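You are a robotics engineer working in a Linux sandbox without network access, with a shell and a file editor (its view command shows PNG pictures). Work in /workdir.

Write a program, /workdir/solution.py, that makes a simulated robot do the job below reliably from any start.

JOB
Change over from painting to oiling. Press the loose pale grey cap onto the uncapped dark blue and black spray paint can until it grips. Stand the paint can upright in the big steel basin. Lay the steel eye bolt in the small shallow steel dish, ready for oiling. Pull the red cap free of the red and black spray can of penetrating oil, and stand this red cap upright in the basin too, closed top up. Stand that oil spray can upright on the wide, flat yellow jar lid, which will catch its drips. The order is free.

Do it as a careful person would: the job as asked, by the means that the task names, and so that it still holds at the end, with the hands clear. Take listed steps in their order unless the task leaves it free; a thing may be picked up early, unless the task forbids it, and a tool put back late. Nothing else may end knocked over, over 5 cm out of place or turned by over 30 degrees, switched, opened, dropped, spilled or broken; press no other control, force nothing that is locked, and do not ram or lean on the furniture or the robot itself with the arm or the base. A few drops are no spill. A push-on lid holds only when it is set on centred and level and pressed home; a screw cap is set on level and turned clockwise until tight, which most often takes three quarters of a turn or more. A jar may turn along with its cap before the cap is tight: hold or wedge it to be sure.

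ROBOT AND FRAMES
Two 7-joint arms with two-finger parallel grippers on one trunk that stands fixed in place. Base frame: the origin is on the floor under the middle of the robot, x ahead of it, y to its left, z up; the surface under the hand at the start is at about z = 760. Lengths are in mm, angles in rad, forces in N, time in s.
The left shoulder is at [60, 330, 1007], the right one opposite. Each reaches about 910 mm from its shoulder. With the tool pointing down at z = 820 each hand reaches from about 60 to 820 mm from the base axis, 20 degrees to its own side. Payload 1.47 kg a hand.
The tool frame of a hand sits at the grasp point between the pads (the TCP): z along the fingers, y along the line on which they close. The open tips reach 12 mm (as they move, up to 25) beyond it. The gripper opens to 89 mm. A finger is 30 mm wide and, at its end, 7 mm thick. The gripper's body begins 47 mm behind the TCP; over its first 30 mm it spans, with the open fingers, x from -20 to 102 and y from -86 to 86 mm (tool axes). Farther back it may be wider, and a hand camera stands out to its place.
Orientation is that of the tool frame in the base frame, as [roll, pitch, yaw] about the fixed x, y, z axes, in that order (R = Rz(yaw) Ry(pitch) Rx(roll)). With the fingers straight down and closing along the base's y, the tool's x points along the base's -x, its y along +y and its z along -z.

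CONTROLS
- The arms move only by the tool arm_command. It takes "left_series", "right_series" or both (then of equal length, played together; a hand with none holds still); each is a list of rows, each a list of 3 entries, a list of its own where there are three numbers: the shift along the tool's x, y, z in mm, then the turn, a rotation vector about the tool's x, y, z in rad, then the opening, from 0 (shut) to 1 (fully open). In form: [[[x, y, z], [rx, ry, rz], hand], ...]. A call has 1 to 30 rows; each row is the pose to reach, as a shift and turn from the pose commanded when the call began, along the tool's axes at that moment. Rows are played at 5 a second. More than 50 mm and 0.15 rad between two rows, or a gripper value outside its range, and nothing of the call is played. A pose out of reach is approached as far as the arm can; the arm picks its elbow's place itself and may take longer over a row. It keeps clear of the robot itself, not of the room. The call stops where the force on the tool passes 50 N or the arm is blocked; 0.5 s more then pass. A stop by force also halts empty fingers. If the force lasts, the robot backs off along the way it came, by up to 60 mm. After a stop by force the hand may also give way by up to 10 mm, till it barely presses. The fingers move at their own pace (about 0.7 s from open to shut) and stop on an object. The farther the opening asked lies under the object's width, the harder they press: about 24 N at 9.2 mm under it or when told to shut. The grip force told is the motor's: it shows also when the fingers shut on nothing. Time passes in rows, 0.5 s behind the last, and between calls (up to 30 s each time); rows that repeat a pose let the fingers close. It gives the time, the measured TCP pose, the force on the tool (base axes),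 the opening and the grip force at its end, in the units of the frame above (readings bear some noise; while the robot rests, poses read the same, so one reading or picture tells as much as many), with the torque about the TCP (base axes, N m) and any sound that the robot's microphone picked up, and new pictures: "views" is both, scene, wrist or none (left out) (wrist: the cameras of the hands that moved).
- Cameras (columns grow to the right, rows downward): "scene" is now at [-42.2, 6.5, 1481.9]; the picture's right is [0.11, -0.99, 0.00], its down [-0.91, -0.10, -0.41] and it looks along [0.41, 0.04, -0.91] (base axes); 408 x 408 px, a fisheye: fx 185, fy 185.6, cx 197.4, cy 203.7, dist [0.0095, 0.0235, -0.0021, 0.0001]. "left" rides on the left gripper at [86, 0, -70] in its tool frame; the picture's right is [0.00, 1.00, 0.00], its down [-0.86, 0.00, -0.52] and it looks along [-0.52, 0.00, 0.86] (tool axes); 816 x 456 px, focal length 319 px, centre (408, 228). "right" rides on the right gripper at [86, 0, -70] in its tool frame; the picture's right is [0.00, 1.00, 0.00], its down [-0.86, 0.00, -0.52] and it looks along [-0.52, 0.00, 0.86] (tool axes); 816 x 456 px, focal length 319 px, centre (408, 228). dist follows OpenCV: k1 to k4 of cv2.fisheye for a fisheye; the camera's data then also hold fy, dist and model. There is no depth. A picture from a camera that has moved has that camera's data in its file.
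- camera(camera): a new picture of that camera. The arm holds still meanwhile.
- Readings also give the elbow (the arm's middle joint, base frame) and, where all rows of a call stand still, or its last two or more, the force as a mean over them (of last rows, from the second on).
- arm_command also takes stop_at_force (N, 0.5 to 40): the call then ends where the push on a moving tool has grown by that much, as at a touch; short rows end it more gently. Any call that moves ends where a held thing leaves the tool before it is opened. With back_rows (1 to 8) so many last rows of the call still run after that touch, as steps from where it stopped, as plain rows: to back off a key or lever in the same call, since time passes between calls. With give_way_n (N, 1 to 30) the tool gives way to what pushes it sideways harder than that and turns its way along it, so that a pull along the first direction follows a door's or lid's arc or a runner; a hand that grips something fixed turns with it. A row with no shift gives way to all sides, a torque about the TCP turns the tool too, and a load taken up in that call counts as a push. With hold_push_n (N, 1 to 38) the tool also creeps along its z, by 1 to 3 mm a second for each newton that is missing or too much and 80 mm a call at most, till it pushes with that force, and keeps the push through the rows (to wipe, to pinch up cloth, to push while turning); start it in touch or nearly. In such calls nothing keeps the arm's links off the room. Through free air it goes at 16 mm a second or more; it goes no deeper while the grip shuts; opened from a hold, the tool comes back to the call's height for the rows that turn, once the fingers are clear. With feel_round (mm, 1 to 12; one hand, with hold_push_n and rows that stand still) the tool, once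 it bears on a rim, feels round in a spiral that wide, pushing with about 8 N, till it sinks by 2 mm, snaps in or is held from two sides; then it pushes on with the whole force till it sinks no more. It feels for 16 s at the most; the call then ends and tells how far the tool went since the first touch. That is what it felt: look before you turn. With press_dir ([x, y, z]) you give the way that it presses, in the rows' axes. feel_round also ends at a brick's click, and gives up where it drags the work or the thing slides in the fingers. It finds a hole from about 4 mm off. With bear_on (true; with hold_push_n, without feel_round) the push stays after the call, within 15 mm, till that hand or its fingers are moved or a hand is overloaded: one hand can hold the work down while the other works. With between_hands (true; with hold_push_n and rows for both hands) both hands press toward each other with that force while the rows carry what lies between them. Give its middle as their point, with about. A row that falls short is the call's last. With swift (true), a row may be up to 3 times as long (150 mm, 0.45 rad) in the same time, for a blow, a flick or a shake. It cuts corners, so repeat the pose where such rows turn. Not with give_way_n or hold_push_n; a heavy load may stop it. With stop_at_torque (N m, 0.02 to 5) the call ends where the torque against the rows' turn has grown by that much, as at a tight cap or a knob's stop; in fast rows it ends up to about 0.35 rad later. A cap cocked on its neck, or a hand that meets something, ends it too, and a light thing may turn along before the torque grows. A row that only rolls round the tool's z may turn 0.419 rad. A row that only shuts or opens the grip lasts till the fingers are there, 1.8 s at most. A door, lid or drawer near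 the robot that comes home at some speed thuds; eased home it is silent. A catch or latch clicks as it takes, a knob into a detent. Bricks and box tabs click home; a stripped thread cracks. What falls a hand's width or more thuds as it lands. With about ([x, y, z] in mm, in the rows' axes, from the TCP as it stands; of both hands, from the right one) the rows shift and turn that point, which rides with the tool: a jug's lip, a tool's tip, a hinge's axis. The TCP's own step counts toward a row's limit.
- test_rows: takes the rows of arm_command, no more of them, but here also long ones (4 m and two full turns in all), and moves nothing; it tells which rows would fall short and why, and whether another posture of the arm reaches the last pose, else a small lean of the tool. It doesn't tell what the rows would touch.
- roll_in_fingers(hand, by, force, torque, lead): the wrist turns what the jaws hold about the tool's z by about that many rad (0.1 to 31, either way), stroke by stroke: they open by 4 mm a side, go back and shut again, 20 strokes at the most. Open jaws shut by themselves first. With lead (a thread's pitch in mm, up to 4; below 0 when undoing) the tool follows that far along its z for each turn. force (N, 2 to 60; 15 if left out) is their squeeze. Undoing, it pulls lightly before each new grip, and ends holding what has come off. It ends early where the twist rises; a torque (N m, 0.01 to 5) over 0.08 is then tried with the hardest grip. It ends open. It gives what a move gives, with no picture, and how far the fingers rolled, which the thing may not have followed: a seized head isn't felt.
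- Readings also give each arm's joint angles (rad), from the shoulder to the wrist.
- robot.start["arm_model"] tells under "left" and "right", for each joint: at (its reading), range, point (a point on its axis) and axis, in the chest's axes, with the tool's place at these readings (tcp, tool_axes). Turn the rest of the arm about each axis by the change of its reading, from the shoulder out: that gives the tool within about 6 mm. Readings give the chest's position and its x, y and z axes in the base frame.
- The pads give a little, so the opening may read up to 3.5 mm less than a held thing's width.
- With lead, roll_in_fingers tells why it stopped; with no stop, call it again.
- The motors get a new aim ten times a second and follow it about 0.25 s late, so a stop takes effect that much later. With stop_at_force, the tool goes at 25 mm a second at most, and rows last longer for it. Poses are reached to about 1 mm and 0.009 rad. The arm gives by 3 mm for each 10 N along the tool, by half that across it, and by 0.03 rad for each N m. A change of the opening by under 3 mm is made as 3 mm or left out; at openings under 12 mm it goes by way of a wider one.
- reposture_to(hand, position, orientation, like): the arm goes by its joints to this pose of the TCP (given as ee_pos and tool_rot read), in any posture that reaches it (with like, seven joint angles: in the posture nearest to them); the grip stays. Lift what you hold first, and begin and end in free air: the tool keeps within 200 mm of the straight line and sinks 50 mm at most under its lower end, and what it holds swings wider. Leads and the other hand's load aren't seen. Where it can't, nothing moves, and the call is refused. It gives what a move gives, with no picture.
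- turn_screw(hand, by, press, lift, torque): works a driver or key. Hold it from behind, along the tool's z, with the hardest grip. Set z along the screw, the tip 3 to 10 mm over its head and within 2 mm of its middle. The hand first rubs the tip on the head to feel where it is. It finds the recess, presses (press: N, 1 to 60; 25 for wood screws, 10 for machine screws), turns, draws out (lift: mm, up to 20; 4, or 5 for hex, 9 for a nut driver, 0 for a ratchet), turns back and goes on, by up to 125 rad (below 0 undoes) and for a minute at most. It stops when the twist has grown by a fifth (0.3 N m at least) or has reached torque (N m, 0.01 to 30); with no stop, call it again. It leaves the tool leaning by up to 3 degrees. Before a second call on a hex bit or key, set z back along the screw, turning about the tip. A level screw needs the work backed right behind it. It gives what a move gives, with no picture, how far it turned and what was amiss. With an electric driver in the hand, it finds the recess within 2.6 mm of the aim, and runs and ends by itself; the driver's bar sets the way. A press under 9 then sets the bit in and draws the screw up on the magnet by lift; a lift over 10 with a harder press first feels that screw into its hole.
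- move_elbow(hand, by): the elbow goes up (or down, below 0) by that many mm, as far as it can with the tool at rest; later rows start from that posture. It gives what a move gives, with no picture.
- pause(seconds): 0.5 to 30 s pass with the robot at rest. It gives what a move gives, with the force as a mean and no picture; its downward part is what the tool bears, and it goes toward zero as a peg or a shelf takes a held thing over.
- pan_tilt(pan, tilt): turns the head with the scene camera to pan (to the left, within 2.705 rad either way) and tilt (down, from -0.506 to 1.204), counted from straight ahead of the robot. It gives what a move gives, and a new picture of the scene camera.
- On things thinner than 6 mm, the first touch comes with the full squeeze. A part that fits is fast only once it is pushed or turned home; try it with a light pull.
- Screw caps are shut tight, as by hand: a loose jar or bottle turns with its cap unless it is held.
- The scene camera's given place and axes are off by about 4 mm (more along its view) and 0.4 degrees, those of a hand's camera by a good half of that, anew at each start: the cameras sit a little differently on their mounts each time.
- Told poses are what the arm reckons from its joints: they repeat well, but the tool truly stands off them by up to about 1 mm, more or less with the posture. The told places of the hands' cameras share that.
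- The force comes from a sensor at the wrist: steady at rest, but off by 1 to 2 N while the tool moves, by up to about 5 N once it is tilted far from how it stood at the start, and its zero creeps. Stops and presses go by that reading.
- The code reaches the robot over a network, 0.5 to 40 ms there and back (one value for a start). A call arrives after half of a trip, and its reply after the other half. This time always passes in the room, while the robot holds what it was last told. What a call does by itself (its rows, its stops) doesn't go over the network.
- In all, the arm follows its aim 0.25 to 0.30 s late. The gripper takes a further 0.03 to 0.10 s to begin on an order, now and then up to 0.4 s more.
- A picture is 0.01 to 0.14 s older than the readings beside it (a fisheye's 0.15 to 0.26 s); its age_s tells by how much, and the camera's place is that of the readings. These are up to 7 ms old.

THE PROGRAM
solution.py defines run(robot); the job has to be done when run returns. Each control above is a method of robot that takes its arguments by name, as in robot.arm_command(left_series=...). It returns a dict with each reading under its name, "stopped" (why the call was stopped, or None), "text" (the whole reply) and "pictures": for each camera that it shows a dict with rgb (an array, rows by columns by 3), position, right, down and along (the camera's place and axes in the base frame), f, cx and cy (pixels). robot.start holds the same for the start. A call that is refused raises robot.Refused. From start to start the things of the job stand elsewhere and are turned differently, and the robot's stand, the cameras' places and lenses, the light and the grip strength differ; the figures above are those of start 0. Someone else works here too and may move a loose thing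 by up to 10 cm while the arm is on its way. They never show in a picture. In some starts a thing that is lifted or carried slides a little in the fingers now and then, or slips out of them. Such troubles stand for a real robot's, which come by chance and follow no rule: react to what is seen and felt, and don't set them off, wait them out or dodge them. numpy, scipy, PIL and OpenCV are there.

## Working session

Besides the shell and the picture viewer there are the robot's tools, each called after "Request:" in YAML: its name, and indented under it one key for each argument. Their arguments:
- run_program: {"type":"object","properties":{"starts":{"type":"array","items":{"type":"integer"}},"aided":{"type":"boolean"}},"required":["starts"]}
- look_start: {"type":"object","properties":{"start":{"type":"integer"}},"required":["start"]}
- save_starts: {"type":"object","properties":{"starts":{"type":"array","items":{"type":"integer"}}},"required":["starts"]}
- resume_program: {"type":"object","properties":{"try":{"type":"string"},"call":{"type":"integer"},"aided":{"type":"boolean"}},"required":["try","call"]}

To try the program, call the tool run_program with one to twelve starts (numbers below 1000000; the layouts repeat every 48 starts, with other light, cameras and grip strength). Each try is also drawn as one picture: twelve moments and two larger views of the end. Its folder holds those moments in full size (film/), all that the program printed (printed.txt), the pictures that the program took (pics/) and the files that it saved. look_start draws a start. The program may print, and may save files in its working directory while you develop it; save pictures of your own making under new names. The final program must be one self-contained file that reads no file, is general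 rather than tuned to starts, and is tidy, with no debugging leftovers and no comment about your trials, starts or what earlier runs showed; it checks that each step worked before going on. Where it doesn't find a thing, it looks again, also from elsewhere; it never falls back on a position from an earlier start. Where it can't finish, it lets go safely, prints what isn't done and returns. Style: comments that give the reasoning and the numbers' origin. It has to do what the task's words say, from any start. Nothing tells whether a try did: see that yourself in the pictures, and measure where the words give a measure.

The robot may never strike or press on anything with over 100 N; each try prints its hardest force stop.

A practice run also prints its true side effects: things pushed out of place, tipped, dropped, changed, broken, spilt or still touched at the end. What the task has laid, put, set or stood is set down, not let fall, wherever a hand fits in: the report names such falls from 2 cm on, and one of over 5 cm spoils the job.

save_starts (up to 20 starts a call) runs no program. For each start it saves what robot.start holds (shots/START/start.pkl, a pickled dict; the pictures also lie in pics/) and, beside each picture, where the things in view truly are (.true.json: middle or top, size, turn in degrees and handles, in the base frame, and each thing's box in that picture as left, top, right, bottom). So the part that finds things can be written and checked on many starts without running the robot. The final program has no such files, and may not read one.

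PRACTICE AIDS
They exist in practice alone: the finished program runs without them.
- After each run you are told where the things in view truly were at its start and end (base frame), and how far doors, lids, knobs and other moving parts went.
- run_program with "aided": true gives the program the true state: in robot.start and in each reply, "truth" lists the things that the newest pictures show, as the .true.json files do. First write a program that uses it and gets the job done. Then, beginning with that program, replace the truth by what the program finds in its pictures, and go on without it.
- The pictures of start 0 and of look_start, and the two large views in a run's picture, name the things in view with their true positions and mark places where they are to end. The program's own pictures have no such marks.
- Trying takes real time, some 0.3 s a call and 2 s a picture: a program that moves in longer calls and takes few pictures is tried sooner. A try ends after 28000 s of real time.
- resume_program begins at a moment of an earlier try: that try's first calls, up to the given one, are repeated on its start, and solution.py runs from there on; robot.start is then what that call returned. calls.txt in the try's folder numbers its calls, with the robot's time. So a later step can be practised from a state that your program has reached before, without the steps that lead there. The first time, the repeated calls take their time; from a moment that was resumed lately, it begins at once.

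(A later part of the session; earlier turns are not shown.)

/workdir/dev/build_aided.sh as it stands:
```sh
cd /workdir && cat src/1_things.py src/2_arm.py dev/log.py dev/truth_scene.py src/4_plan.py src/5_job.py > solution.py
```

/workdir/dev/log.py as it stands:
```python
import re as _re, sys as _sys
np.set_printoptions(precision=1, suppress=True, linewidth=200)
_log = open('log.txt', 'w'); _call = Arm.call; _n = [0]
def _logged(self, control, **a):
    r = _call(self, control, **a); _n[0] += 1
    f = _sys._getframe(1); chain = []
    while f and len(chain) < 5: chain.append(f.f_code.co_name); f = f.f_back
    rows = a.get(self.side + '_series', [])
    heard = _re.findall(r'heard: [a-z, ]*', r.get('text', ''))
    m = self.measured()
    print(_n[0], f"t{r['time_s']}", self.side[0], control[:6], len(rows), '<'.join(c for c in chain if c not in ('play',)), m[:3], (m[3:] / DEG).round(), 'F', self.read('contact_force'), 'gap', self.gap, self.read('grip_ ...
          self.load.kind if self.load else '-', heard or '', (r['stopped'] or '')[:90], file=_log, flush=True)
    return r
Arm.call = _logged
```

Request:
run_program:
  starts: [2,3,4,7,8,12,18,20,32,38,40,41]
  aided: true

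```text
start 2: the program crashed; ended at 11 s after 6 calls; force stops 0; side effects: none; picture: runs/011_start2/film.png
truly, at the start (base frame, mm): spray can middle [683.0, -12.0, 849.0], turned -43.0 degrees; steel basin middle [570.0, -230.0, 797.0], turned -90.0 degrees; eye bolt middle [484.0, 108.0, 764.0], turned -155.0 degrees; steel parts dish middle [508.0, 377.0, 781.0], turned -124.0 degrees; penetrating oil can middle [716.0, 97.0, 841.0], turned -113.0 degrees; lid middle [716.0, 97.0, 913.0], turned -113.0 degrees; yellow jar lid middle [680.0, 350.0, 768.0], turned -90.0 degrees; lid middle [500.0, 0.0, 786.0], turned -90.0 degrees
truly, at the end (base frame, mm): spray can middle [683.0, -12.0, 849.0], turned -43.0 degrees; steel basin middle [570.0, -230.0, 797.0], turned -90.0 degrees; eye bolt middle [484.0, 108.0, 764.0], turned -155.0 degrees; steel parts dish middle [508.0, 377.0, 781.0], turned -124.0 degrees; penetrating oil can middle [716.0, 97.0, 841.0], turned -113.0 degrees; lid middle [716.0, 97.0, 913.0], turned -113.0 degrees; yellow jar lid middle [680.0, 350.0, 768.0], turned -90.0 degrees; lid middle [500.0, 0.0, 786.0], turned -90.0 degrees
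Traceback (most recent call last):
  File "solution.py", line 1066, in run
    undone = Job(robot).work()
  File "solution.py", line 1039, in work
    self.survey()
    ~~~~~~~~~~~^^
  File "solution.py", line 750, in survey
    self.scene.look(arm)
    ~~~~~~~~~~~~~~~^^^^^
  File "solution.py", line 465, in look
    reply = arm.call('camera', camera=arm.side); self.take_in(reply); self.n += 1
  File "solution.py", line 414, in _logged
    print(_n[0], f"t{r['time_s']}", self.side[0], control[:6], len(rows), '<'.join(c for c in chain if c not in ('play',)), m[:3], (m[3:] / DEG).round(), 'F', self.read('contact_force'), 'gap', self.gap, self.read('grip_force'),
                     ~^^^^^^^^^^
KeyError: 'time_s'

start 3: the program crashed; ended at 12 s after 6 calls; force stops 0; side effects: none; picture: runs/011_start3/film.png
truly, at the start (base frame, mm): spray can middle [712.0, -92.0, 849.0], turned -150.0 degrees; steel basin middle [620.0, -280.0, 797.0], turned -90.0 degrees; eye bolt middle [599.0, 66.0, 764.0], turned 128.0 degrees; steel parts dish middle [550.0, 346.0, 781.0], turned 57.0 degrees; penetrating oil can middle [703.0, 57.0, 841.0], turned 96.0 degrees; lid middle [703.0, 57.0, 913.0], turned 96.0 degrees; yellow jar lid middle [730.0, 300.0, 768.0], turned -90.0 degrees; lid middle [550.0, -50.0, 786.0], turned -90.0 degrees
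truly, at the end (base frame, mm): spray can middle [712.0, -92.0, 849.0], turned -150.0 degrees; steel basin middle [620.0, -280.0, 797.0], turned -90.0 degrees; eye bolt middle [599.0, 66.0, 764.0], turned 128.0 degrees; steel parts dish middle [550.0, 346.0, 781.0], turned 57.0 degrees; penetrating oil can middle [703.0, 57.0, 841.0], turned 96.0 degrees; lid middle [703.0, 57.0, 913.0], turned 96.0 degrees; yellow jar lid middle [730.0, 300.0, 768.0], turned -90.0 degrees; lid middle [550.0, -50.0, 786.0], turned -90.0 degrees
Traceback (most recent call last):
  File "solution.py", line 1066, in run
    undone = Job(robot).work()
  File "solution.py", line 1039, in work
    self.survey()
    ~~~~~~~~~~~^^
  File "solution.py", line 750, in survey
    self.scene.look(arm)
    ~~~~~~~~~~~~~~~^^^^^
  File "solution.py", line 465, in look
    reply = arm.call('camera', camera=arm.side); self.take_in(reply); self.n += 1
  File "solution.py", line 414, in _logged
    print(_n[0], f"t{r['time_s']}", self.side[0], control[:6], len(rows), '<'.join(c for c in chain if c not in ('play',)), m[:3], (m[3:] / DEG).round(), 'F', self.read('contact_force'), 'gap', self.gap, self.read('grip_force'),
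                     ~^^^^^^^^^^
KeyError: 'time_s'

start 4: the program crashed; ended at 11 s after 6 calls; force stops 0; side effects: none; picture: runs/011_start4/film.png
truly, at the start (base frame, mm): spray can middle [827.0, 92.0, 849.0], turned -1.0 degrees; steel basin middle [570.0, -280.0, 797.0], turned -90.0 degrees; eye bolt middle [484.0, 205.0, 764.0], turned -96.0 degrees; steel parts dish middle [539.0, 508.0, 781.0], turned 15.0 degrees; penetrating oil can middle [688.0, 8.0, 841.0], turned -144.0 degrees; lid middle [688.0, 8.0, 913.0], turned -144.0 degrees; yellow jar lid middle [680.0, 300.0, 768.0], turned -90.0 degrees; lid middle [500.0, -50.0, 786.0], turned -90.0 degrees
truly, at the end (base frame, mm): spray can middle [827.0, 92.0, 849.0], turned -1.0 degrees; steel basin middle [570.0, -280.0, 797.0], turned -90.0 degrees; eye bolt middle [484.0, 205.0, 764.0], turned -96.0 degrees; steel parts dish middle [539.0, 508.0, 781.0], turned 15.0 degrees; penetrating oil can middle [688.0, 8.0, 841.0], turned -144.0 degrees; lid middle [688.0, 8.0, 913.0], turned -144.0 degrees; yellow jar lid middle [680.0, 300.0, 768.0], turned -90.0 degrees; lid middle [500.0, -50.0, 786.0], turned -90.0 degrees
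Traceback (most recent call last):
  File "solution.py", line 1066, in run
    undone = Job(robot).work()
  File "solution.py", line 1039, in work
    self.survey()
    ~~~~~~~~~~~^^
  File "solution.py", line 750, in survey
    self.scene.look(arm)
    ~~~~~~~~~~~~~~~^^^^^
  File "solution.py", line 465, in look
    reply = arm.call('camera', camera=arm.side); self.take_in(reply); self.n += 1
  File "solution.py", line 414, in _logged
    print(_n[0], f"t{r['time_s']}", self.side[0], control[:6], len(rows), '<'.join(c for c in chain if c not in ('play',)), m[:3], (m[3:] / DEG).round(), 'F', self.read('contact_force'), 'gap', self.gap, self.read('grip_force'),
                     ~^^^^^^^^^^
KeyError: 'time_s'

start 7: the program crashed; ended at 12 s after 6 calls; force stops 0; side effects: none; picture: runs/011_start7/film.png
truly, at the start (base frame, mm): spray can middle [789.0, -145.0, 849.0], turned -100.0 degrees; steel basin middle [620.0, -330.0, 797.0], turned -90.0 degrees; eye bolt middle [513.0, 119.0, 764.0], turned 101.0 degrees; steel parts dish middle [519.0, 352.0, 781.0], turned -113.0 degrees; penetrating oil can middle [750.0, 57.0, 841.0], turned 30.0 degrees; lid middle [750.0, 57.0, 913.0], turned 30.0 degrees; yellow jar lid middle [730.0, 250.0, 768.0], turned -90.0 degrees; lid middle [550.0, -100.0, 786.0], turned -90.0 degrees
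truly, at the end (base frame, mm): spray can middle [789.0, -145.0, 849.0], turned -100.0 degrees; steel basin middle [620.0, -330.0, 797.0], turned -90.0 degrees; eye bolt middle [513.0, 119.0, 764.0], turned 101.0 degrees; steel parts dish middle [519.0, 352.0, 781.0], turned -113.0 degrees; penetrating oil can middle [750.0, 57.0, 841.0], turned 30.0 degrees; lid middle [750.0, 57.0, 913.0], turned 30.0 degrees; yellow jar lid middle [730.0, 250.0, 768.0], turned -90.0 degrees
Traceback (most recent call last):
  File "solution.py", line 1066, in run
    undone = Job(robot).work()
  File "solution.py", line 1039, in work
    self.survey()
    ~~~~~~~~~~~^^
  File "solution.py", line 750, in survey
    self.scene.look(arm)
    ~~~~~~~~~~~~~~~^^^^^
  File "solution.py", line 465, in look
    reply = arm.call('camera', camera=arm.side); self.take_in(reply); self.n += 1
  File "solution.py", line 414, in _logged
    print(_n[0], f"t{r['time_s']}", self.side[0], control[:6], len(rows), '<'.join(c for c in chain if c not in ('play',)), m[:3], (m[3:] / DEG).round(), 'F', self.read('contact_force'), 'gap', self.gap, self.read('grip_force'),
                     ~^^^^^^^^^^
KeyError: 'time_s'

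start 8: the program crashed; ended at 12 s after 6 calls; force stops 0; side effects: none; picture: runs/011_start8/film.png
truly, at the start (base frame, mm): spray can middle [708.0, -111.0, 849.0], turned 12.0 degrees; steel basin middle [570.0, -280.0, 797.0], turned -90.0 degrees; eye bolt middle [611.0, 39.0, 764.0], turned 179.0 degrees; steel parts dish middle [551.0, 542.0, 781.0], turned 95.0 degrees; penetrating oil can middle [755.0, 124.0, 841.0], turned 7.0 degrees; lid middle [755.0, 124.0, 913.0], turned 7.0 degrees; yellow jar lid middle [680.0, 300.0, 768.0], turned -90.0 degrees; lid middle [500.0, -50.0, 786.0], turned -90.0 degrees
truly, at the end (base frame, mm): spray can middle [708.0, -111.0, 849.0], turned 12.0 degrees; steel basin middle [570.0, -280.0, 797.0], turned -90.0 degrees; eye bolt middle [611.0, 39.0, 764.0], turned 179.0 degrees; steel parts dish middle [551.0, 542.0, 781.0], turned 95.0 degrees; penetrating oil can middle [755.0, 124.0, 841.0], turned 7.0 degrees; lid middle [755.0, 124.0, 913.0], turned 7.0 degrees; yellow jar lid middle [680.0, 300.0, 768.0], turned -90.0 degrees; lid middle [500.0, -50.0, 786.0], turned -90.0 degrees
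Traceback (most recent call last):
  File "solution.py", line 1066, in run
    undone = Job(robot).work()
  File "solution.py", line 1039, in work
    self.survey()
    ~~~~~~~~~~~^^
  File "solution.py", line 750, in survey
    self.scene.look(arm)
    ~~~~~~~~~~~~~~~^^^^^
  File "solution.py", line 465, in look
    reply = arm.call('camera', camera=arm.side); self.take_in(reply); self.n += 1
  File "solution.py", line 414, in _logged
    print(_n[0], f"t{r['time_s']}", self.side[0], control[:6], len(rows), '<'.join(c for c in chain if c not in ('play',)), m[:3], (m[3:] / DEG).round(), 'F', self.read('contact_force'), 'gap', self.gap, self.read('grip_force'),
                     ~^^^^^^^^^^
KeyError: 'time_s'

start 12: the program crashed; ended at 12 s after 6 calls; force stops 0; side effects: none; picture: runs/011_start12/film.png
truly, at the start (base frame, mm): spray can middle [665.0, -9.0, 849.0], turned -15.0 degrees; steel basin middle [520.0, -280.0, 797.0], turned -90.0 degrees; eye bolt middle [512.0, 62.0, 764.0], turned 46.0 degrees; steel parts dish middle [412.0, 333.0, 781.0], turned -61.0 degrees; penetrating oil can middle [635.0, 109.0, 841.0], turned -171.0 degrees; lid middle [635.0, 109.0, 913.0], turned -171.0 degrees; yellow jar lid middle [630.0, 300.0, 768.0], turned -90.0 degrees; lid middle [450.0, -50.0, 786.0], turned -90.0 degrees
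truly, at the end (base frame, mm): spray can middle [665.0, -9.0, 849.0], turned -15.0 degrees; steel basin middle [520.0, -280.0, 797.0], turned -90.0 degrees; eye bolt middle [512.0, 62.0, 764.0], turned 46.0 degrees; steel parts dish middle [412.0, 333.0, 781.0], turned -61.0 degrees; penetrating oil can middle [635.0, 109.0, 841.0], turned -171.0 degrees; lid middle [635.0, 109.0, 913.0], turned -171.0 degrees; yellow jar lid middle [630.0, 300.0, 768.0], turned -90.0 degrees; lid middle [450.0, -50.0, 786.0], turned -90.0 degrees
truly, parts that move: parts case latch turns from 0 (shut) to 90 (open) degrees: -0 at the start, -0 to -0 on the way, -0 at the end
Traceback (most recent call last):
  File "solution.py", line 1066, in run
    undone = Job(robot).work()
  File "solution.py", line 1039, in work
    self.survey()
    ~~~~~~~~~~~^^
  File "solution.py", line 750, in survey
    self.scene.look(arm)
    ~~~~~~~~~~~~~~~^^^^^
  File "solution.py", line 465, in look
    reply = arm.call('camera', camera=arm.side); self.take_in(reply); self.n += 1
  File "solution.py", line 414, in _logged
    print(_n[0], f"t{r['time_s']}", self.side[0], control[:6], len(rows), '<'.join(c for c in chain if c not in ('play',)), m[:3], (m[3:] / DEG).round(), 'F', self.read('contact_force'), 'gap', self.gap, self.read('grip_force'),
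                     ~^^^^^^^^^^
KeyError: 'time_s'

start 18: the program crashed; ended at 11 s after 6 calls; force stops 0; side effects: none; picture: runs/011_start18/film.png
truly, at the start (base frame, mm): spray can middle [665.0, 55.0, 849.0], turned 109.0 degrees; steel basin middle [620.0, -280.0, 797.0], turned -90.0 degrees; eye bolt middle [563.0, 45.0, 764.0], turned 138.0 degrees; steel parts dish middle [523.0, 504.0, 781.0], turned -148.0 degrees; penetrating oil can middle [846.0, 135.0, 841.0], turned 3.0 degrees; lid middle [846.0, 135.0, 913.0], turned 3.0 degrees; yellow jar lid middle [730.0, 300.0, 768.0], turned -90.0 degrees; lid middle [550.0, -50.0, 786.0], turned -90.0 degrees
truly, at the end (base frame, mm): spray can middle [665.0, 55.0, 849.0], turned 109.0 degrees; steel basin middle [620.0, -280.0, 797.0], turned -90.0 degrees; eye bolt middle [563.0, 45.0, 764.0], turned 138.0 degrees; steel parts dish middle [523.0, 504.0, 781.0], turned -148.0 degrees; penetrating oil can middle [846.0, 135.0, 841.0], turned 3.0 degrees; lid middle [846.0, 135.0, 913.0], turned 3.0 degrees; yellow jar lid middle [730.0, 300.0, 768.0], turned -90.0 degrees; lid middle [550.0, -50.0, 786.0], turned -90.0 degrees
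Traceback (most recent call last):
  File "solution.py", line 1066, in run
    undone = Job(robot).work()
  File "solution.py", line 1039, in work
    self.survey()
    ~~~~~~~~~~~^^
  File "solution.py", line 750, in survey
    self.scene.look(arm)
    ~~~~~~~~~~~~~~~^^^^^
  File "solution.py", line 465, in look
    reply = arm.call('camera', camera=arm.side); self.take_in(reply); self.n += 1
  File "solution.py", line 414, in _logged
    print(_n[0], f"t{r['time_s']}", self.side[0], control[:6], len(rows), '<'.join(c for c in chain if c not in ('play',)), m[:3], (m[3:] / DEG).round(), 'F', self.read('contact_force'), 'gap', self.gap, self.read('grip_force'),
                     ~^^^^^^^^^^
KeyError: 'time_s'

start 20: the program crashed; ended at 11 s after 6 calls; force stops 0; side effects: none; picture: runs/011_start20/film.png
truly, at the start (base frame, mm): spray can middle [511.0, 98.0, 849.0], turned -113.0 degrees; steel basin middle [620.0, -230.0, 797.0], turned -90.0 degrees; eye bolt middle [531.0, 236.0, 764.0], turned -97.0 degrees; steel parts dish middle [572.0, 624.0, 781.0], turned -94.0 degrees; penetrating oil can middle [885.0, 163.0, 841.0], turned 22.0 degrees; lid middle [885.0, 163.0, 913.0], turned 22.0 degrees; yellow jar lid middle [730.0, 350.0, 768.0], turned -90.0 degrees; lid middle [550.0, 0.0, 786.0], turned -90.0 degrees
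truly, at the end (base frame, mm): spray can middle [511.0, 98.0, 849.0], turned -113.0 degrees; steel basin middle [620.0, -230.0, 797.0], turned -90.0 degrees; eye bolt middle [531.0, 236.0, 764.0], turned -97.0 degrees; steel parts dish middle [572.0, 624.0, 781.0], turned -94.0 degrees; penetrating oil can middle [885.0, 163.0, 841.0], turned 22.0 degrees; lid middle [885.0, 163.0, 913.0], turned 22.0 degrees; yellow jar lid middle [730.0, 350.0, 768.0], turned -90.0 degrees; lid middle [550.0, 0.0, 786.0], turned -90.0 degrees
Traceback (most recent call last):
  File "solution.py", line 1066, in run
    undone = Job(robot).work()
  File "solution.py", line 1039, in work
    self.survey()
    ~~~~~~~~~~~^^
  File "solution.py", line 750, in survey
    self.scene.look(arm)
    ~~~~~~~~~~~~~~~^^^^^
  File "solution.py", line 465, in look
    reply = arm.call('camera', camera=arm.side); self.take_in(reply); self.n += 1
  File "solution.py", line 414, in _logged
    print(_n[0], f"t{r['time_s']}", self.side[0], control[:6], len(rows), '<'.join(c for c in chain if c not in ('play',)), m[:3], (m[3:] / DEG).round(), 'F', self.read('contact_force'), 'gap', self.gap, self.read('grip_force'),
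                     ~^^^^^^^^^^
KeyError: 'time_s'

start 32: the program crashed; ended at 12 s after 6 calls; force stops 0; side effects: none; picture: runs/011_start32/film.png
truly, at the start (base frame, mm): spray can middle [428.0, -170.0, 849.0], turned 17.0 degrees; steel basin middle [370.0, -380.0, 797.0], turned -90.0 degrees; eye bolt middle [226.0, 63.0, 764.0], turned -96.0 degrees; steel parts dish middle [299.0, 326.0, 781.0], turned 18.0 degrees; penetrating oil can middle [632.0, 24.0, 841.0], turned 69.0 degrees; lid middle [632.0, 24.0, 913.0], turned 69.0 degrees; yellow jar lid middle [480.0, 200.0, 768.0], turned -90.0 degrees; lid middle [300.0, -150.0, 786.0], turned -90.0 degrees; pry bar middle [508.0, -488.0, 767.0], turned -162.0 degrees; blue pliers middle [621.0, -378.0, 766.0], turned -159.0 degrees; red pliers middle [610.0, -430.0, 770.0], turned -179.0 degrees; blue pliers handle middle [636.0, -390.0, 766.0], turned to 0.0 degrees (shut 0.0, open 32.0); red pliers handle middle [618.0, -453.0, 773.0], turned to -0.0 degrees (shut 0.0, open 32.0); brown rag middle [667.0, -151.0, 774.0], its own corners [[600.0, -57.0, 761.0], [596.0, -208.0, 761.0], [714.0, -202.0, 761.0], [747.0, -135.0, 761.0]], 45% lying open; plastic jar middle [765.0, -383.0, 850.0], turned -90.0 degrees; small screwdriver middle [742.0, -202.0, 765.0], turned 64.0 degrees
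truly, at the end (base frame, mm): spray can middle [428.0, -170.0, 849.0], turned 17.0 degrees; steel basin middle [370.0, -380.0, 797.0], turned -90.0 degrees; eye bolt middle [226.0, 63.0, 764.0], turned -96.0 degrees; steel parts dish middle [299.0, 326.0, 781.0], turned 18.0 degrees; penetrating oil can middle [632.0, 24.0, 841.0], turned 69.0 degrees; lid middle [632.0, 24.0, 913.0], turned 69.0 degrees; yellow jar lid middle [480.0, 200.0, 768.0], turned -90.0 degrees; pry bar middle [508.0, -488.0, 767.0], turned -162.0 degrees; red pliers handle middle [618.0, -453.0, 773.0], turned to -0.0 degrees (shut 0.0, open 32.0); red pliers middle [610.0, -430.0, 770.0], turned -179.0 degrees; dusty green fan blade middle [699.0, 334.0, 764.0], turned 123.0 degrees
truly, parts that move: blue pliers handle turns from 0 (shut) to 32 (open) degrees: 0 at the start, 0 to 0 on the way, 0 at the end; red pliers handle turns from 0 (shut) to 32 (open) degrees: -0 at the start, -0 to -0 on the way, -0 at the end; parts case latch turns from 0 (shut) to 90 (open) degrees: -0 at the start, -0 to -0 on the way, -0 at the end; parts case lid turns from 0 (shut) to 115 (open) degrees: -0 at the start, -0 to -0 on the way, -0 at the end
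Traceback (most recent call last):
  File "solution.py", line 1066, in run
    undone = Job(robot).work()
  File "solution.py", line 1039, in work
    self.survey()
    ~~~~~~~~~~~^^
  File "solution.py", line 750, in survey
    self.scene.look(arm)
    ~~~~~~~~~~~~~~~^^^^^
  File "solution.py", line 465, in look
    reply = arm.call('camera', camera=arm.side); self.take_in(reply); self.n += 1
  File "solution.py", line 414, in _logged
    print(_n[0], f"t{r['time_s']}", self.side[0], control[:6], len(rows), '<'.join(c for c in chain if c not in ('play',)), m[:3], (m[3:] / DEG).round(), 'F', self.read('contact_force'), 'gap', self.gap, self.read('grip_force'),
                     ~^^^^^^^^^^
KeyError: 'time_s'

start 38: the program crashed; ended at 12 s after 6 calls; force stops 0; side effects: none; picture: runs/011_start38/film.png
truly, at the start (base frame, mm): spray can middle [596.0, 133.0, 849.0], turned 21.0 degrees; steel basin middle [570.0, -280.0, 797.0], turned -90.0 degrees; eye bolt middle [728.0, 87.0, 764.0], turned 54.0 degrees; steel parts dish middle [578.0, 487.0, 781.0], turned -110.0 degrees; penetrating oil can middle [829.0, 124.0, 841.0], turned -16.0 degrees; lid middle [829.0, 124.0, 913.0], turned -16.0 degrees; yellow jar lid middle [680.0, 300.0, 768.0], turned -90.0 degrees; lid middle [500.0, -50.0, 786.0], turned -90.0 degrees
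truly, at the end (base frame, mm): spray can middle [596.0, 133.0, 849.0], turned 21.0 degrees; steel basin middle [570.0, -280.0, 797.0], turned -90.0 degrees; eye bolt middle [728.0, 87.0, 764.0], turned 54.0 degrees; steel parts dish middle [578.0, 487.0, 781.0], turned -110.0 degrees; penetrating oil can middle [829.0, 124.0, 841.0], turned -16.0 degrees; lid middle [829.0, 124.0, 913.0], turned -16.0 degrees; yellow jar lid middle [680.0, 300.0, 768.0], turned -90.0 degrees; lid middle [500.0, -50.0, 786.0], turned -90.0 degrees
Traceback (most recent call last):
  File "solution.py", line 1066, in run
    undone = Job(robot).work()
  File "solution.py", line 1039, in work
    self.survey()
    ~~~~~~~~~~~^^
  File "solution.py", line 750, in survey
    self.scene.look(arm)
    ~~~~~~~~~~~~~~~^^^^^
  File "solution.py", line 465, in look
    reply = arm.call('camera', camera=arm.side); self.take_in(reply); self.n += 1
  File "solution.py", line 414, in _logged
    print(_n[0], f"t{r['time_s']}", self.side[0], control[:6], len(rows), '<'.join(c for c in chain if c not in ('play',)), m[:3], (m[3:] / DEG).round(), 'F', self.read('contact_force'), 'gap', self.gap, self.read('grip_force'),
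                     ~^^^^^^^^^^
KeyError: 'time_s'

start 40: the program crashed; ended at 11 s after 6 calls; force stops 0; side effects: none; picture: runs/011_start40/film.png
truly, at the start (base frame, mm): spray can middle [479.0, -43.0, 849.0], turned -23.0 degrees; steel basin middle [370.0, -280.0, 797.0], turned -90.0 degrees; eye bolt middle [247.0, 153.0, 764.0], turned -153.0 degrees; steel parts dish middle [406.0, 140.0, 781.0], turned 96.0 degrees; penetrating oil can middle [644.0, 130.0, 841.0], turned 13.0 degrees; lid middle [644.0, 130.0, 913.0], turned 13.0 degrees; yellow jar lid middle [480.0, 300.0, 768.0], turned -90.0 degrees; lid middle [300.0, -50.0, 786.0], turned -90.0 degrees
truly, at the end (base frame, mm): spray can middle [479.0, -43.0, 849.0], turned -23.0 degrees; steel basin middle [370.0, -280.0, 797.0], turned -90.0 degrees; eye bolt middle [247.0, 153.0, 764.0], turned -153.0 degrees; steel parts dish middle [406.0, 140.0, 781.0], turned 96.0 degrees; penetrating oil can middle [644.0, 130.0, 841.0], turned 13.0 degrees; lid middle [644.0, 130.0, 913.0], turned 13.0 degrees; yellow jar lid middle [480.0, 300.0, 768.0], turned -90.0 degrees; pry bar middle [508.0, -388.0, 767.0], turned -162.0 degrees; red pliers handle middle [618.0, -353.0, 773.0], turned to -0.0 degrees (shut 0.0, open 32.0)
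truly, parts that move: parts case latch turns from 0 (shut) to 90 (open) degrees: -0 at the start, -0 to -0 on the way, -0 at the end; red pliers handle turns from 0 (shut) to 32 (open) degrees: -0 at the start, -0 to -0 on the way, -0 at the end
Traceback (most recent call last):
  File "solution.py", line 1066, in run
    undone = Job(robot).work()
  File "solution.py", line 1039, in work
    self.survey()
    ~~~~~~~~~~~^^
  File "solution.py", line 750, in survey
    self.scene.look(arm)
    ~~~~~~~~~~~~~~~^^^^^
  File "solution.py", line 465, in look
    reply = arm.call('camera', camera=arm.side); self.take_in(reply); self.n += 1
  File "solution.py", line 414, in _logged
    print(_n[0], f"t{r['time_s']}", self.side[0], control[:6], len(rows), '<'.join(c for c in chain if c not in ('play',)), m[:3], (m[3:] / DEG).round(), 'F', self.read('contact_force'), 'gap', self.gap, self.read('grip_force'),
                     ~^^^^^^^^^^
KeyError: 'time_s'

start 41: the program crashed; ended at 12 s after 6 calls; force stops 0; side effects: none; picture: runs/011_start41/film.png
truly, at the start (base frame, mm): spray can middle [594.0, 92.0, 849.0], turned -10.0 degrees; steel basin middle [520.0, -330.0, 797.0], turned -90.0 degrees; eye bolt middle [485.0, -8.0, 764.0], turned -153.0 degrees; steel parts dish middle [505.0, 506.0, 781.0], turned 153.0 degrees; penetrating oil can middle [770.0, 57.0, 841.0], turned 62.0 degrees; lid middle [770.0, 57.0, 913.0], turned 62.0 degrees; yellow jar lid middle [630.0, 250.0, 768.0], turned -90.0 degrees; lid middle [450.0, -100.0, 786.0], turned -90.0 degrees
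truly, at the end (base frame, mm): spray can middle [594.0, 92.0, 849.0], turned -10.0 degrees; steel basin middle [520.0, -330.0, 797.0], turned -90.0 degrees; eye bolt middle [485.0, -8.0, 764.0], turned -153.0 degrees; steel parts dish middle [505.0, 506.0, 781.0], turned 153.0 degrees; penetrating oil can middle [770.0, 57.0, 841.0], turned 62.0 degrees; lid middle [770.0, 57.0, 913.0], turned 62.0 degrees; yellow jar lid middle [630.0, 250.0, 768.0], turned -90.0 degrees
truly, parts that move: parts case latch turns from 0 (shut) to 90 (open) degrees: -0 at the start, -0 to -0 on the way, -0 at the end
Traceback (most recent call last):
  File "solution.py", line 1066, in run
    undone = Job(robot).work()
  File "solution.py", line 1039, in work
    self.survey()
    ~~~~~~~~~~~^^
  File "solution.py", line 750, in survey
    self.scene.look(arm)
    ~~~~~~~~~~~~~~~^^^^^
  File "solution.py", line 465, in look
    reply = arm.call('camera', camera=arm.side); self.take_in(reply); self.n += 1
  File "solution.py", line 414, in _logged
    print(_n[0], f"t{r['time_s']}", self.side[0], control[:6], len(rows), '<'.join(c for c in chain if c not in ('play',)), m[:3], (m[3:] / DEG).round(), 'F', self.read('contact_force'), 'gap', self.gap, self.read('grip_force'),
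                     ~^^^^^^^^^^
KeyError: 'time_s'
```

```bash
cd /workdir && rm -rf runs/011_* && sed -i "s/f\"t{r\['time_s'\]}\"/f\"t{self.readings['time_s']}\"/" dev/log.py && sh dev/build_aided.sh && grep -n "time_s" dev/log.py | cut -c1-80
```

```text
11:    print(_n[0], f"t{self.readings['time_s']}", self.side[0], control[:6], le
```

Request:
run_program:
  starts: [3]
  aided: true

```text
start 3: the program ran to its end; ended at 266 s after 175 calls; force stops 0; side effects: none; picture: runs/012_start3/film.png
truly, at the start (base frame, mm): spray can middle [712.0, -92.0, 849.0], turned -150.0 degrees; steel basin middle [620.0, -280.0, 797.0], turned -90.0 degrees; eye bolt middle [599.0, 66.0, 764.0], turned 128.0 degrees; steel parts dish middle [550.0, 346.0, 781.0], turned 57.0 degrees; penetrating oil can middle [703.0, 57.0, 841.0], turned 96.0 degrees; lid middle [703.0, 57.0, 913.0], turned 96.0 degrees; yellow jar lid middle [730.0, 300.0, 768.0], turned -90.0 degrees; lid middle [550.0, -50.0, 786.0], turned -90.0 degrees
truly, at the end (base frame, mm): spray can middle [579.0, -280.0, 853.0], turned -148.0 degrees; steel basin middle [620.0, -280.0, 797.0], turned -90.0 degrees; eye bolt middle [549.0, 346.0, 778.0], turned 180.0 degrees; steel parts dish middle [550.0, 346.0, 781.0], turned 57.0 degrees; penetrating oil can middle [732.0, 300.0, 857.0], turned 119.0 degrees; lid middle [661.0, -280.0, 787.0], turned 11.0 degrees; yellow jar lid middle [730.0, 300.0, 768.0], turned -90.0 degrees; lid middle [579.0, -280.0, 937.0], turned -90.0 degrees
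truly, parts that move: top middle drawer unit drawer slides from 0 (shut) to 455 (open) mm: 0 at the start, 0 to 0 on the way, 0 at the end; green motor shaft turns from 0 (shut) to 360 (open) degrees: -0 at the start, -0 to -0 on the way, -0 at the end; second middle drawer unit drawer slides from 0 (shut) to 455 (open) mm: 0 at the start, 0 to 0 on the way, 0 at the end; blue pliers handle turns from 0 (shut) to 32 (open) degrees: 0 at the start, 0 to 0 on the way, 0 at the end; red pliers handle turns from 0 (shut) to 32 (open) degrees: -0 at the start, -0 to -0 on the way, -0 at the end; third middle drawer unit drawer slides from 0 (shut) to 455 (open) mm: 0 at the start, 0 to 0 on the way, 0 at the end; parts case latch turns from 0 (shut) to 90 (open) degrees: -0 at the start, -0 to -0 on the way, -0 at the end; top left drawer unit drawer slides from 0 (shut) to 455 (open) mm: 0 at the start, 0 to 0 on the way, 0 at the end
Next: pull the red cap off the oil can
      in hand red cap off by [-4.1 -0.6 -1.3] tilt 1
Next: stand the oil can on the yellow lid
Next: press the grey cap onto the paint can
   press 0.39908709153974087 [ 0.4  0.1 -0.1] [ 1.2  0.3 -1.3] True 21.4
Next: stand the paint can in the basin
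  the capped paint can slipped from the fingers
Next: lay the eye bolt in the dish
  the eye bolt slipped from the fingers
Next: stand the paint can in the basin
Next: lay the eye bolt in the dish
  the fingers missed the eye bolt
Next: lay the eye bolt in the dish
The job is done.
```

```bash
cd /workdir && grep -n -B4 -A3 -E "left the tool|thud" runs/012_start3/log.txt | sed -E 's/^[0-9]+[-:]//; s/<work<run//; s/ +/ /g' | cut -c1-230; echo; grep -B7 -A1 "close_on" runs/012_start3/log.txt | grep -A9 "approach.* gap 2[0-9]" | sed -E 's/ +/ /g' | cut -c1-200 | tail -32
```

```text
78 t123.2 r camera 0 look<look<approach<take<transfer [ 683.6 -99.9 1018.2] [-0. 20. 15.] F [ 0.1 0. -0.1] gap 88.9 0.1 - 
79 t124.5 r arm_co 3 move<approach<take<transfer [710.9 -91.4 938.1] [-0. 19. 15.] F [0.3 0.1 0.1] gap 88.9 0.1 - 
80 t125.7 r arm_co 1 set_opening<close_on<take<transfer [711. -91.9 938.4] [-0. 19. 15.] F [ 0.3 -0.5 0.6] gap 65.5 22.0 - 
81 t127.2 r arm_co 1 move<take<transfer<stand_in_basin [710.7 -92.1 953.5] [-0. 19. 15.] F [ 0.1 0.2 -4.1] gap 65.5 22.6 capped paint can 
82 t128.8 r arm_co 18 move<bring<transfer<stand_in_basin [ 692. -116.9 1007.5] [-0. 19. 15.] F [ 0.3 -0.1 -0.1] gap 53.8 0.1 capped paint can stopped in row 6 (right hand): the held thing left the tool; the commanded pose is now t
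83 t130.8 r arm_co 1 set_opening<recover [ 692. -118.1 1007.6] [-0. 19. 15.] F [ 0.4 0.3 -0.1] gap 88.9 0.0 - 
84 t133.2 r pause 0 recover<<module><_run_code [ 692. -118. 1007.7] [-0. 19. 15.] F [ 0.3 0.3 -0.1] gap 88.9 0.0 - 
85 t134.8 r arm_co 4 move<park<travel<survey [ 692.2 -118.1 1141.1] [ 0. 30. 15.] F [ 0.2 0.2 -0.1] gap 88.9 0.0 - 
--
100 t158.7 l arm_co 9 feel<approach<take<transfer [592.9 73. 785.6] [ -0. -0. -52.] F [0.3 0. 0. ] gap 26.5 0.0 - stopped in row 8 (left hand): the force on the tool changed by as much as was asked; the c
101 t159.5 l arm_co 1 move<approach<take<transfer [593. 72.9 786.7] [ -0. -0. -52.] F [ 0.3 -0.1 -0.1] gap 26.5 0.1 - 
102 t160.4 l arm_co 1 set_opening<close_on<take<transfer [593. 72.9 786.7] [ -0. -0. -52.] F [0.2 0. 0. ] gap 7.4 21.4 - 
103 t161.2 l arm_co 1 move<take<transfer<lay_in_dish [593.6 73.6 802.3] [ -0. -0. -52.] F [ 0.3 0.2 -0.5] gap 7.4 21.6 eye bolt 
104 t162.8 l arm_co 17 move<bring<transfer<lay_in_dish [581.5 132.6 802. ] [ 0. -0. -41.] F [-0.2 0. -0.2] gap 0.0 16.2 eye bolt stopped in row 6 (left hand): the held thing left the tool; the commanded pose is now the 
105 t164.1 l arm_co 1 set_opening<recover [581.5 132.7 802. ] [ 0. -0. -41.] F [0.3 0. 0. ] gap 88.5 0.0 - 
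106 t166.6 l pause 0 recover<<module><_run_code [581.5 132.7 802. ] [ 0. -0. -41.] F [0.3 0. 0.1] gap 88.5 0.1 - 
107 t170.4 l arm_co 16 move<travel<survey<work [ 499.2 220.3 1139.8] [-0. 35. -0.] F [ 0.2 -0.3 0.1] gap 88.5 0.1 - 

99 t156.6 l arm_co 3 move<approach<take<transfer [593.3 73.2 794.5] [ -0. -0. -52.] F [ 0.3 -0.1 0.2] gap 26.5 0.0 - 
100 t158.7 l arm_co 9 feel<approach<take<transfer [592.9 73. 785.6] [ -0. -0. -52.] F [0.3 0. 0. ] gap 26.5 0.0 - stopped in row 8 (left hand): the force on the tool changed by as much as was asked; t
101 t159.5 l arm_co 1 move<approach<take<transfer [593. 72.9 786.7] [ -0. -0. -52.] F [ 0.3 -0.1 -0.1] gap 26.5 0.1 - 
102 t160.4 l arm_co 1 set_opening<close_on<take<transfer [593. 72.9 786.7] [ -0. -0. -52.] F [0.2 0. 0. ] gap 7.4 21.4 - 
103 t161.2 l arm_co 1 move<take<transfer<lay_in_dish [593.6 73.6 802.3] [ -0. -0. -52.] F [ 0.3 0.2 -0.5] gap 7.4 21.6 eye bolt 
--
109 t171.2 l arm_co 1 move<park<travel<survey [ 499.1 220.6 1140.5] [ 0. 30. -0.] F [ 0. -0.4 0.3] gap 88.5 0.1 - 
110 t172.8 l repost 0 reposture<park<travel<survey<work [ 419.8 520. 1140. ] [ 0. 30. 0.] F [ 0.2 -0.2 0.2] gap 88.5 0.0 - 
111 t175.0 r arm_co 8 move<travel<survey<work [ 500.8 -219.5 1139.6] [-0. 35. -0.] F [0.3 0.1 0. ] gap 88.9 0.1 - 
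112 t175.0 r camera 0 look<survey<work<run<<module> [ 500.8 -219.5 1139.6] [-0. 35. -0.] F [0.3 0.1 0. ] gap 88.9 0.1 - 
113 t177.3 r arm_co 7 move<travel<approach<take [ 682.2 -112.3 1017. ] [ 0. 20. 15.] F [0.6 0.3 0.2] gap 88.9 0.1 - 
114 t177.3 r camera 0 look<look<approach<take<transfer [ 682.2 -112.3 1017. ] [ 0. 20. 15.] F [0.6 0.3 0.2] gap 88.9 0.1 - 
--
134 t207.7 l arm_co 3 move<approach<take<transfer [592.3 83.7 794.2] [ 0. -0. -51.] F [ 0. -0.3 0.1] gap 25.7 0.0 - 
135 t208.4 l arm_co 1 move<approach<take<transfer [591.2 82.4 794. ] [ -0. -0. -51.] F [ 0.1 -0.2 0.3] gap 25.7 0.1 - 
136 t210.4 l arm_co 9 feel<approach<take<transfer [591.3 82. 785.6] [ -0. -0. -51.] F [ 0. -0.1 0.6] gap 25.7 0.1 - stopped in row 8 (left hand): the force on the tool changed by as much as was asked;
137 t212.0 l arm_co 1 move<approach<take<transfer [591.2 82.6 785.6] [ 0. -0. -51.] F [-0.1 -0.3 0.5] gap 25.7 0.1 - 
138 t212.9 l arm_co 1 set_opening<close_on<take<transfer [591. 82.3 785.7] [ 0. -0. -51.] F [ 0. -0.3 0.1] gap 0.0 17.6 - 
139 t214.1 l arm_co 1 set_opening<release<close_on<take [591. 82.2 785.7] [ 0. -0. -51.] F [ 0.1 -0.4 0.1] gap 26.1 0.0 - 
140 t215.2 l arm_co 3 move<release<close_on<take [590.4 82.7 869.8] [ 0. -0. -51.] F [ 0.1 -0.5 -0.4] gap 26.1 0.0 - 
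141 t219.0 l arm_co 16 move<travel<survey<work [ 499.4 220.2 1139.1] [ 0. 35. 0.] F [-0.1 -0.4 0.4] gap 26.1 0.0 - 
--
149 t231.4 l arm_co 14 move<travel<approach<take [536.7 31.4 997.2] [-0. -0. -3.] F [-0.1 -0.5 0.3] gap 88.9 0.0 - 
150 t231.4 l camera 0 look<look<approach<take<transfer [536.7 31.4 997.2] [-0. -0. -3.] F [-0.1 -0.5 0.3] gap 88.9 0.0 - 
151 t233.6 l arm_co 4 move<approach<take<transfer [537.5 32.9 871. ] [-0. 0. -3.] F [ 0. -0.2 0.3] gap 88.9 0.1 - 
152 t233.6 l camera 0 look<look<approach<take<transfer [537.5 32.9 871. ] [-0. 0. -3.] F [ 0. -0.2 0.3] gap 88.9 0.1 - 
153 t234.8 l arm_co 3 move<approach<take<transfer [537.1 32.8 794. ] [ 0. -0. -3.] F [ 0. -0.3 0.6] gap 25.7 0.1 - 
154 t236.8 l arm_co 9 feel<approach<take<transfer [537.6 32.9 785.5] [-0. -0. -3.] F [-0.2 -0.2 0.8] gap 25.7 0.0 - stopped in row 8 (left hand): the force on the tool changed by as much as was asked;
155 t238.4 l arm_co 1 move<approach<take<transfer [536.5 32.9 786.5] [-0. -0. -3.] F [-0.2 -0.3 0.2] gap 25.7 0.0 - 
156 t239.5 l arm_co 1 set_opening<close_on<take<transfer [536.5 32.9 786.5] [-0. -0. -3.] F [-0.3 -0.2 0.3] gap 7.4 21.8 - 
157 t240.3 l arm_co 1 move<take<transfer<lay_in_dish [536.5 33.1 802.3] [-0. -0. -3.] F [-0.1 -0.3 -0.5] gap 7.4 22.2 eye bolt 
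```

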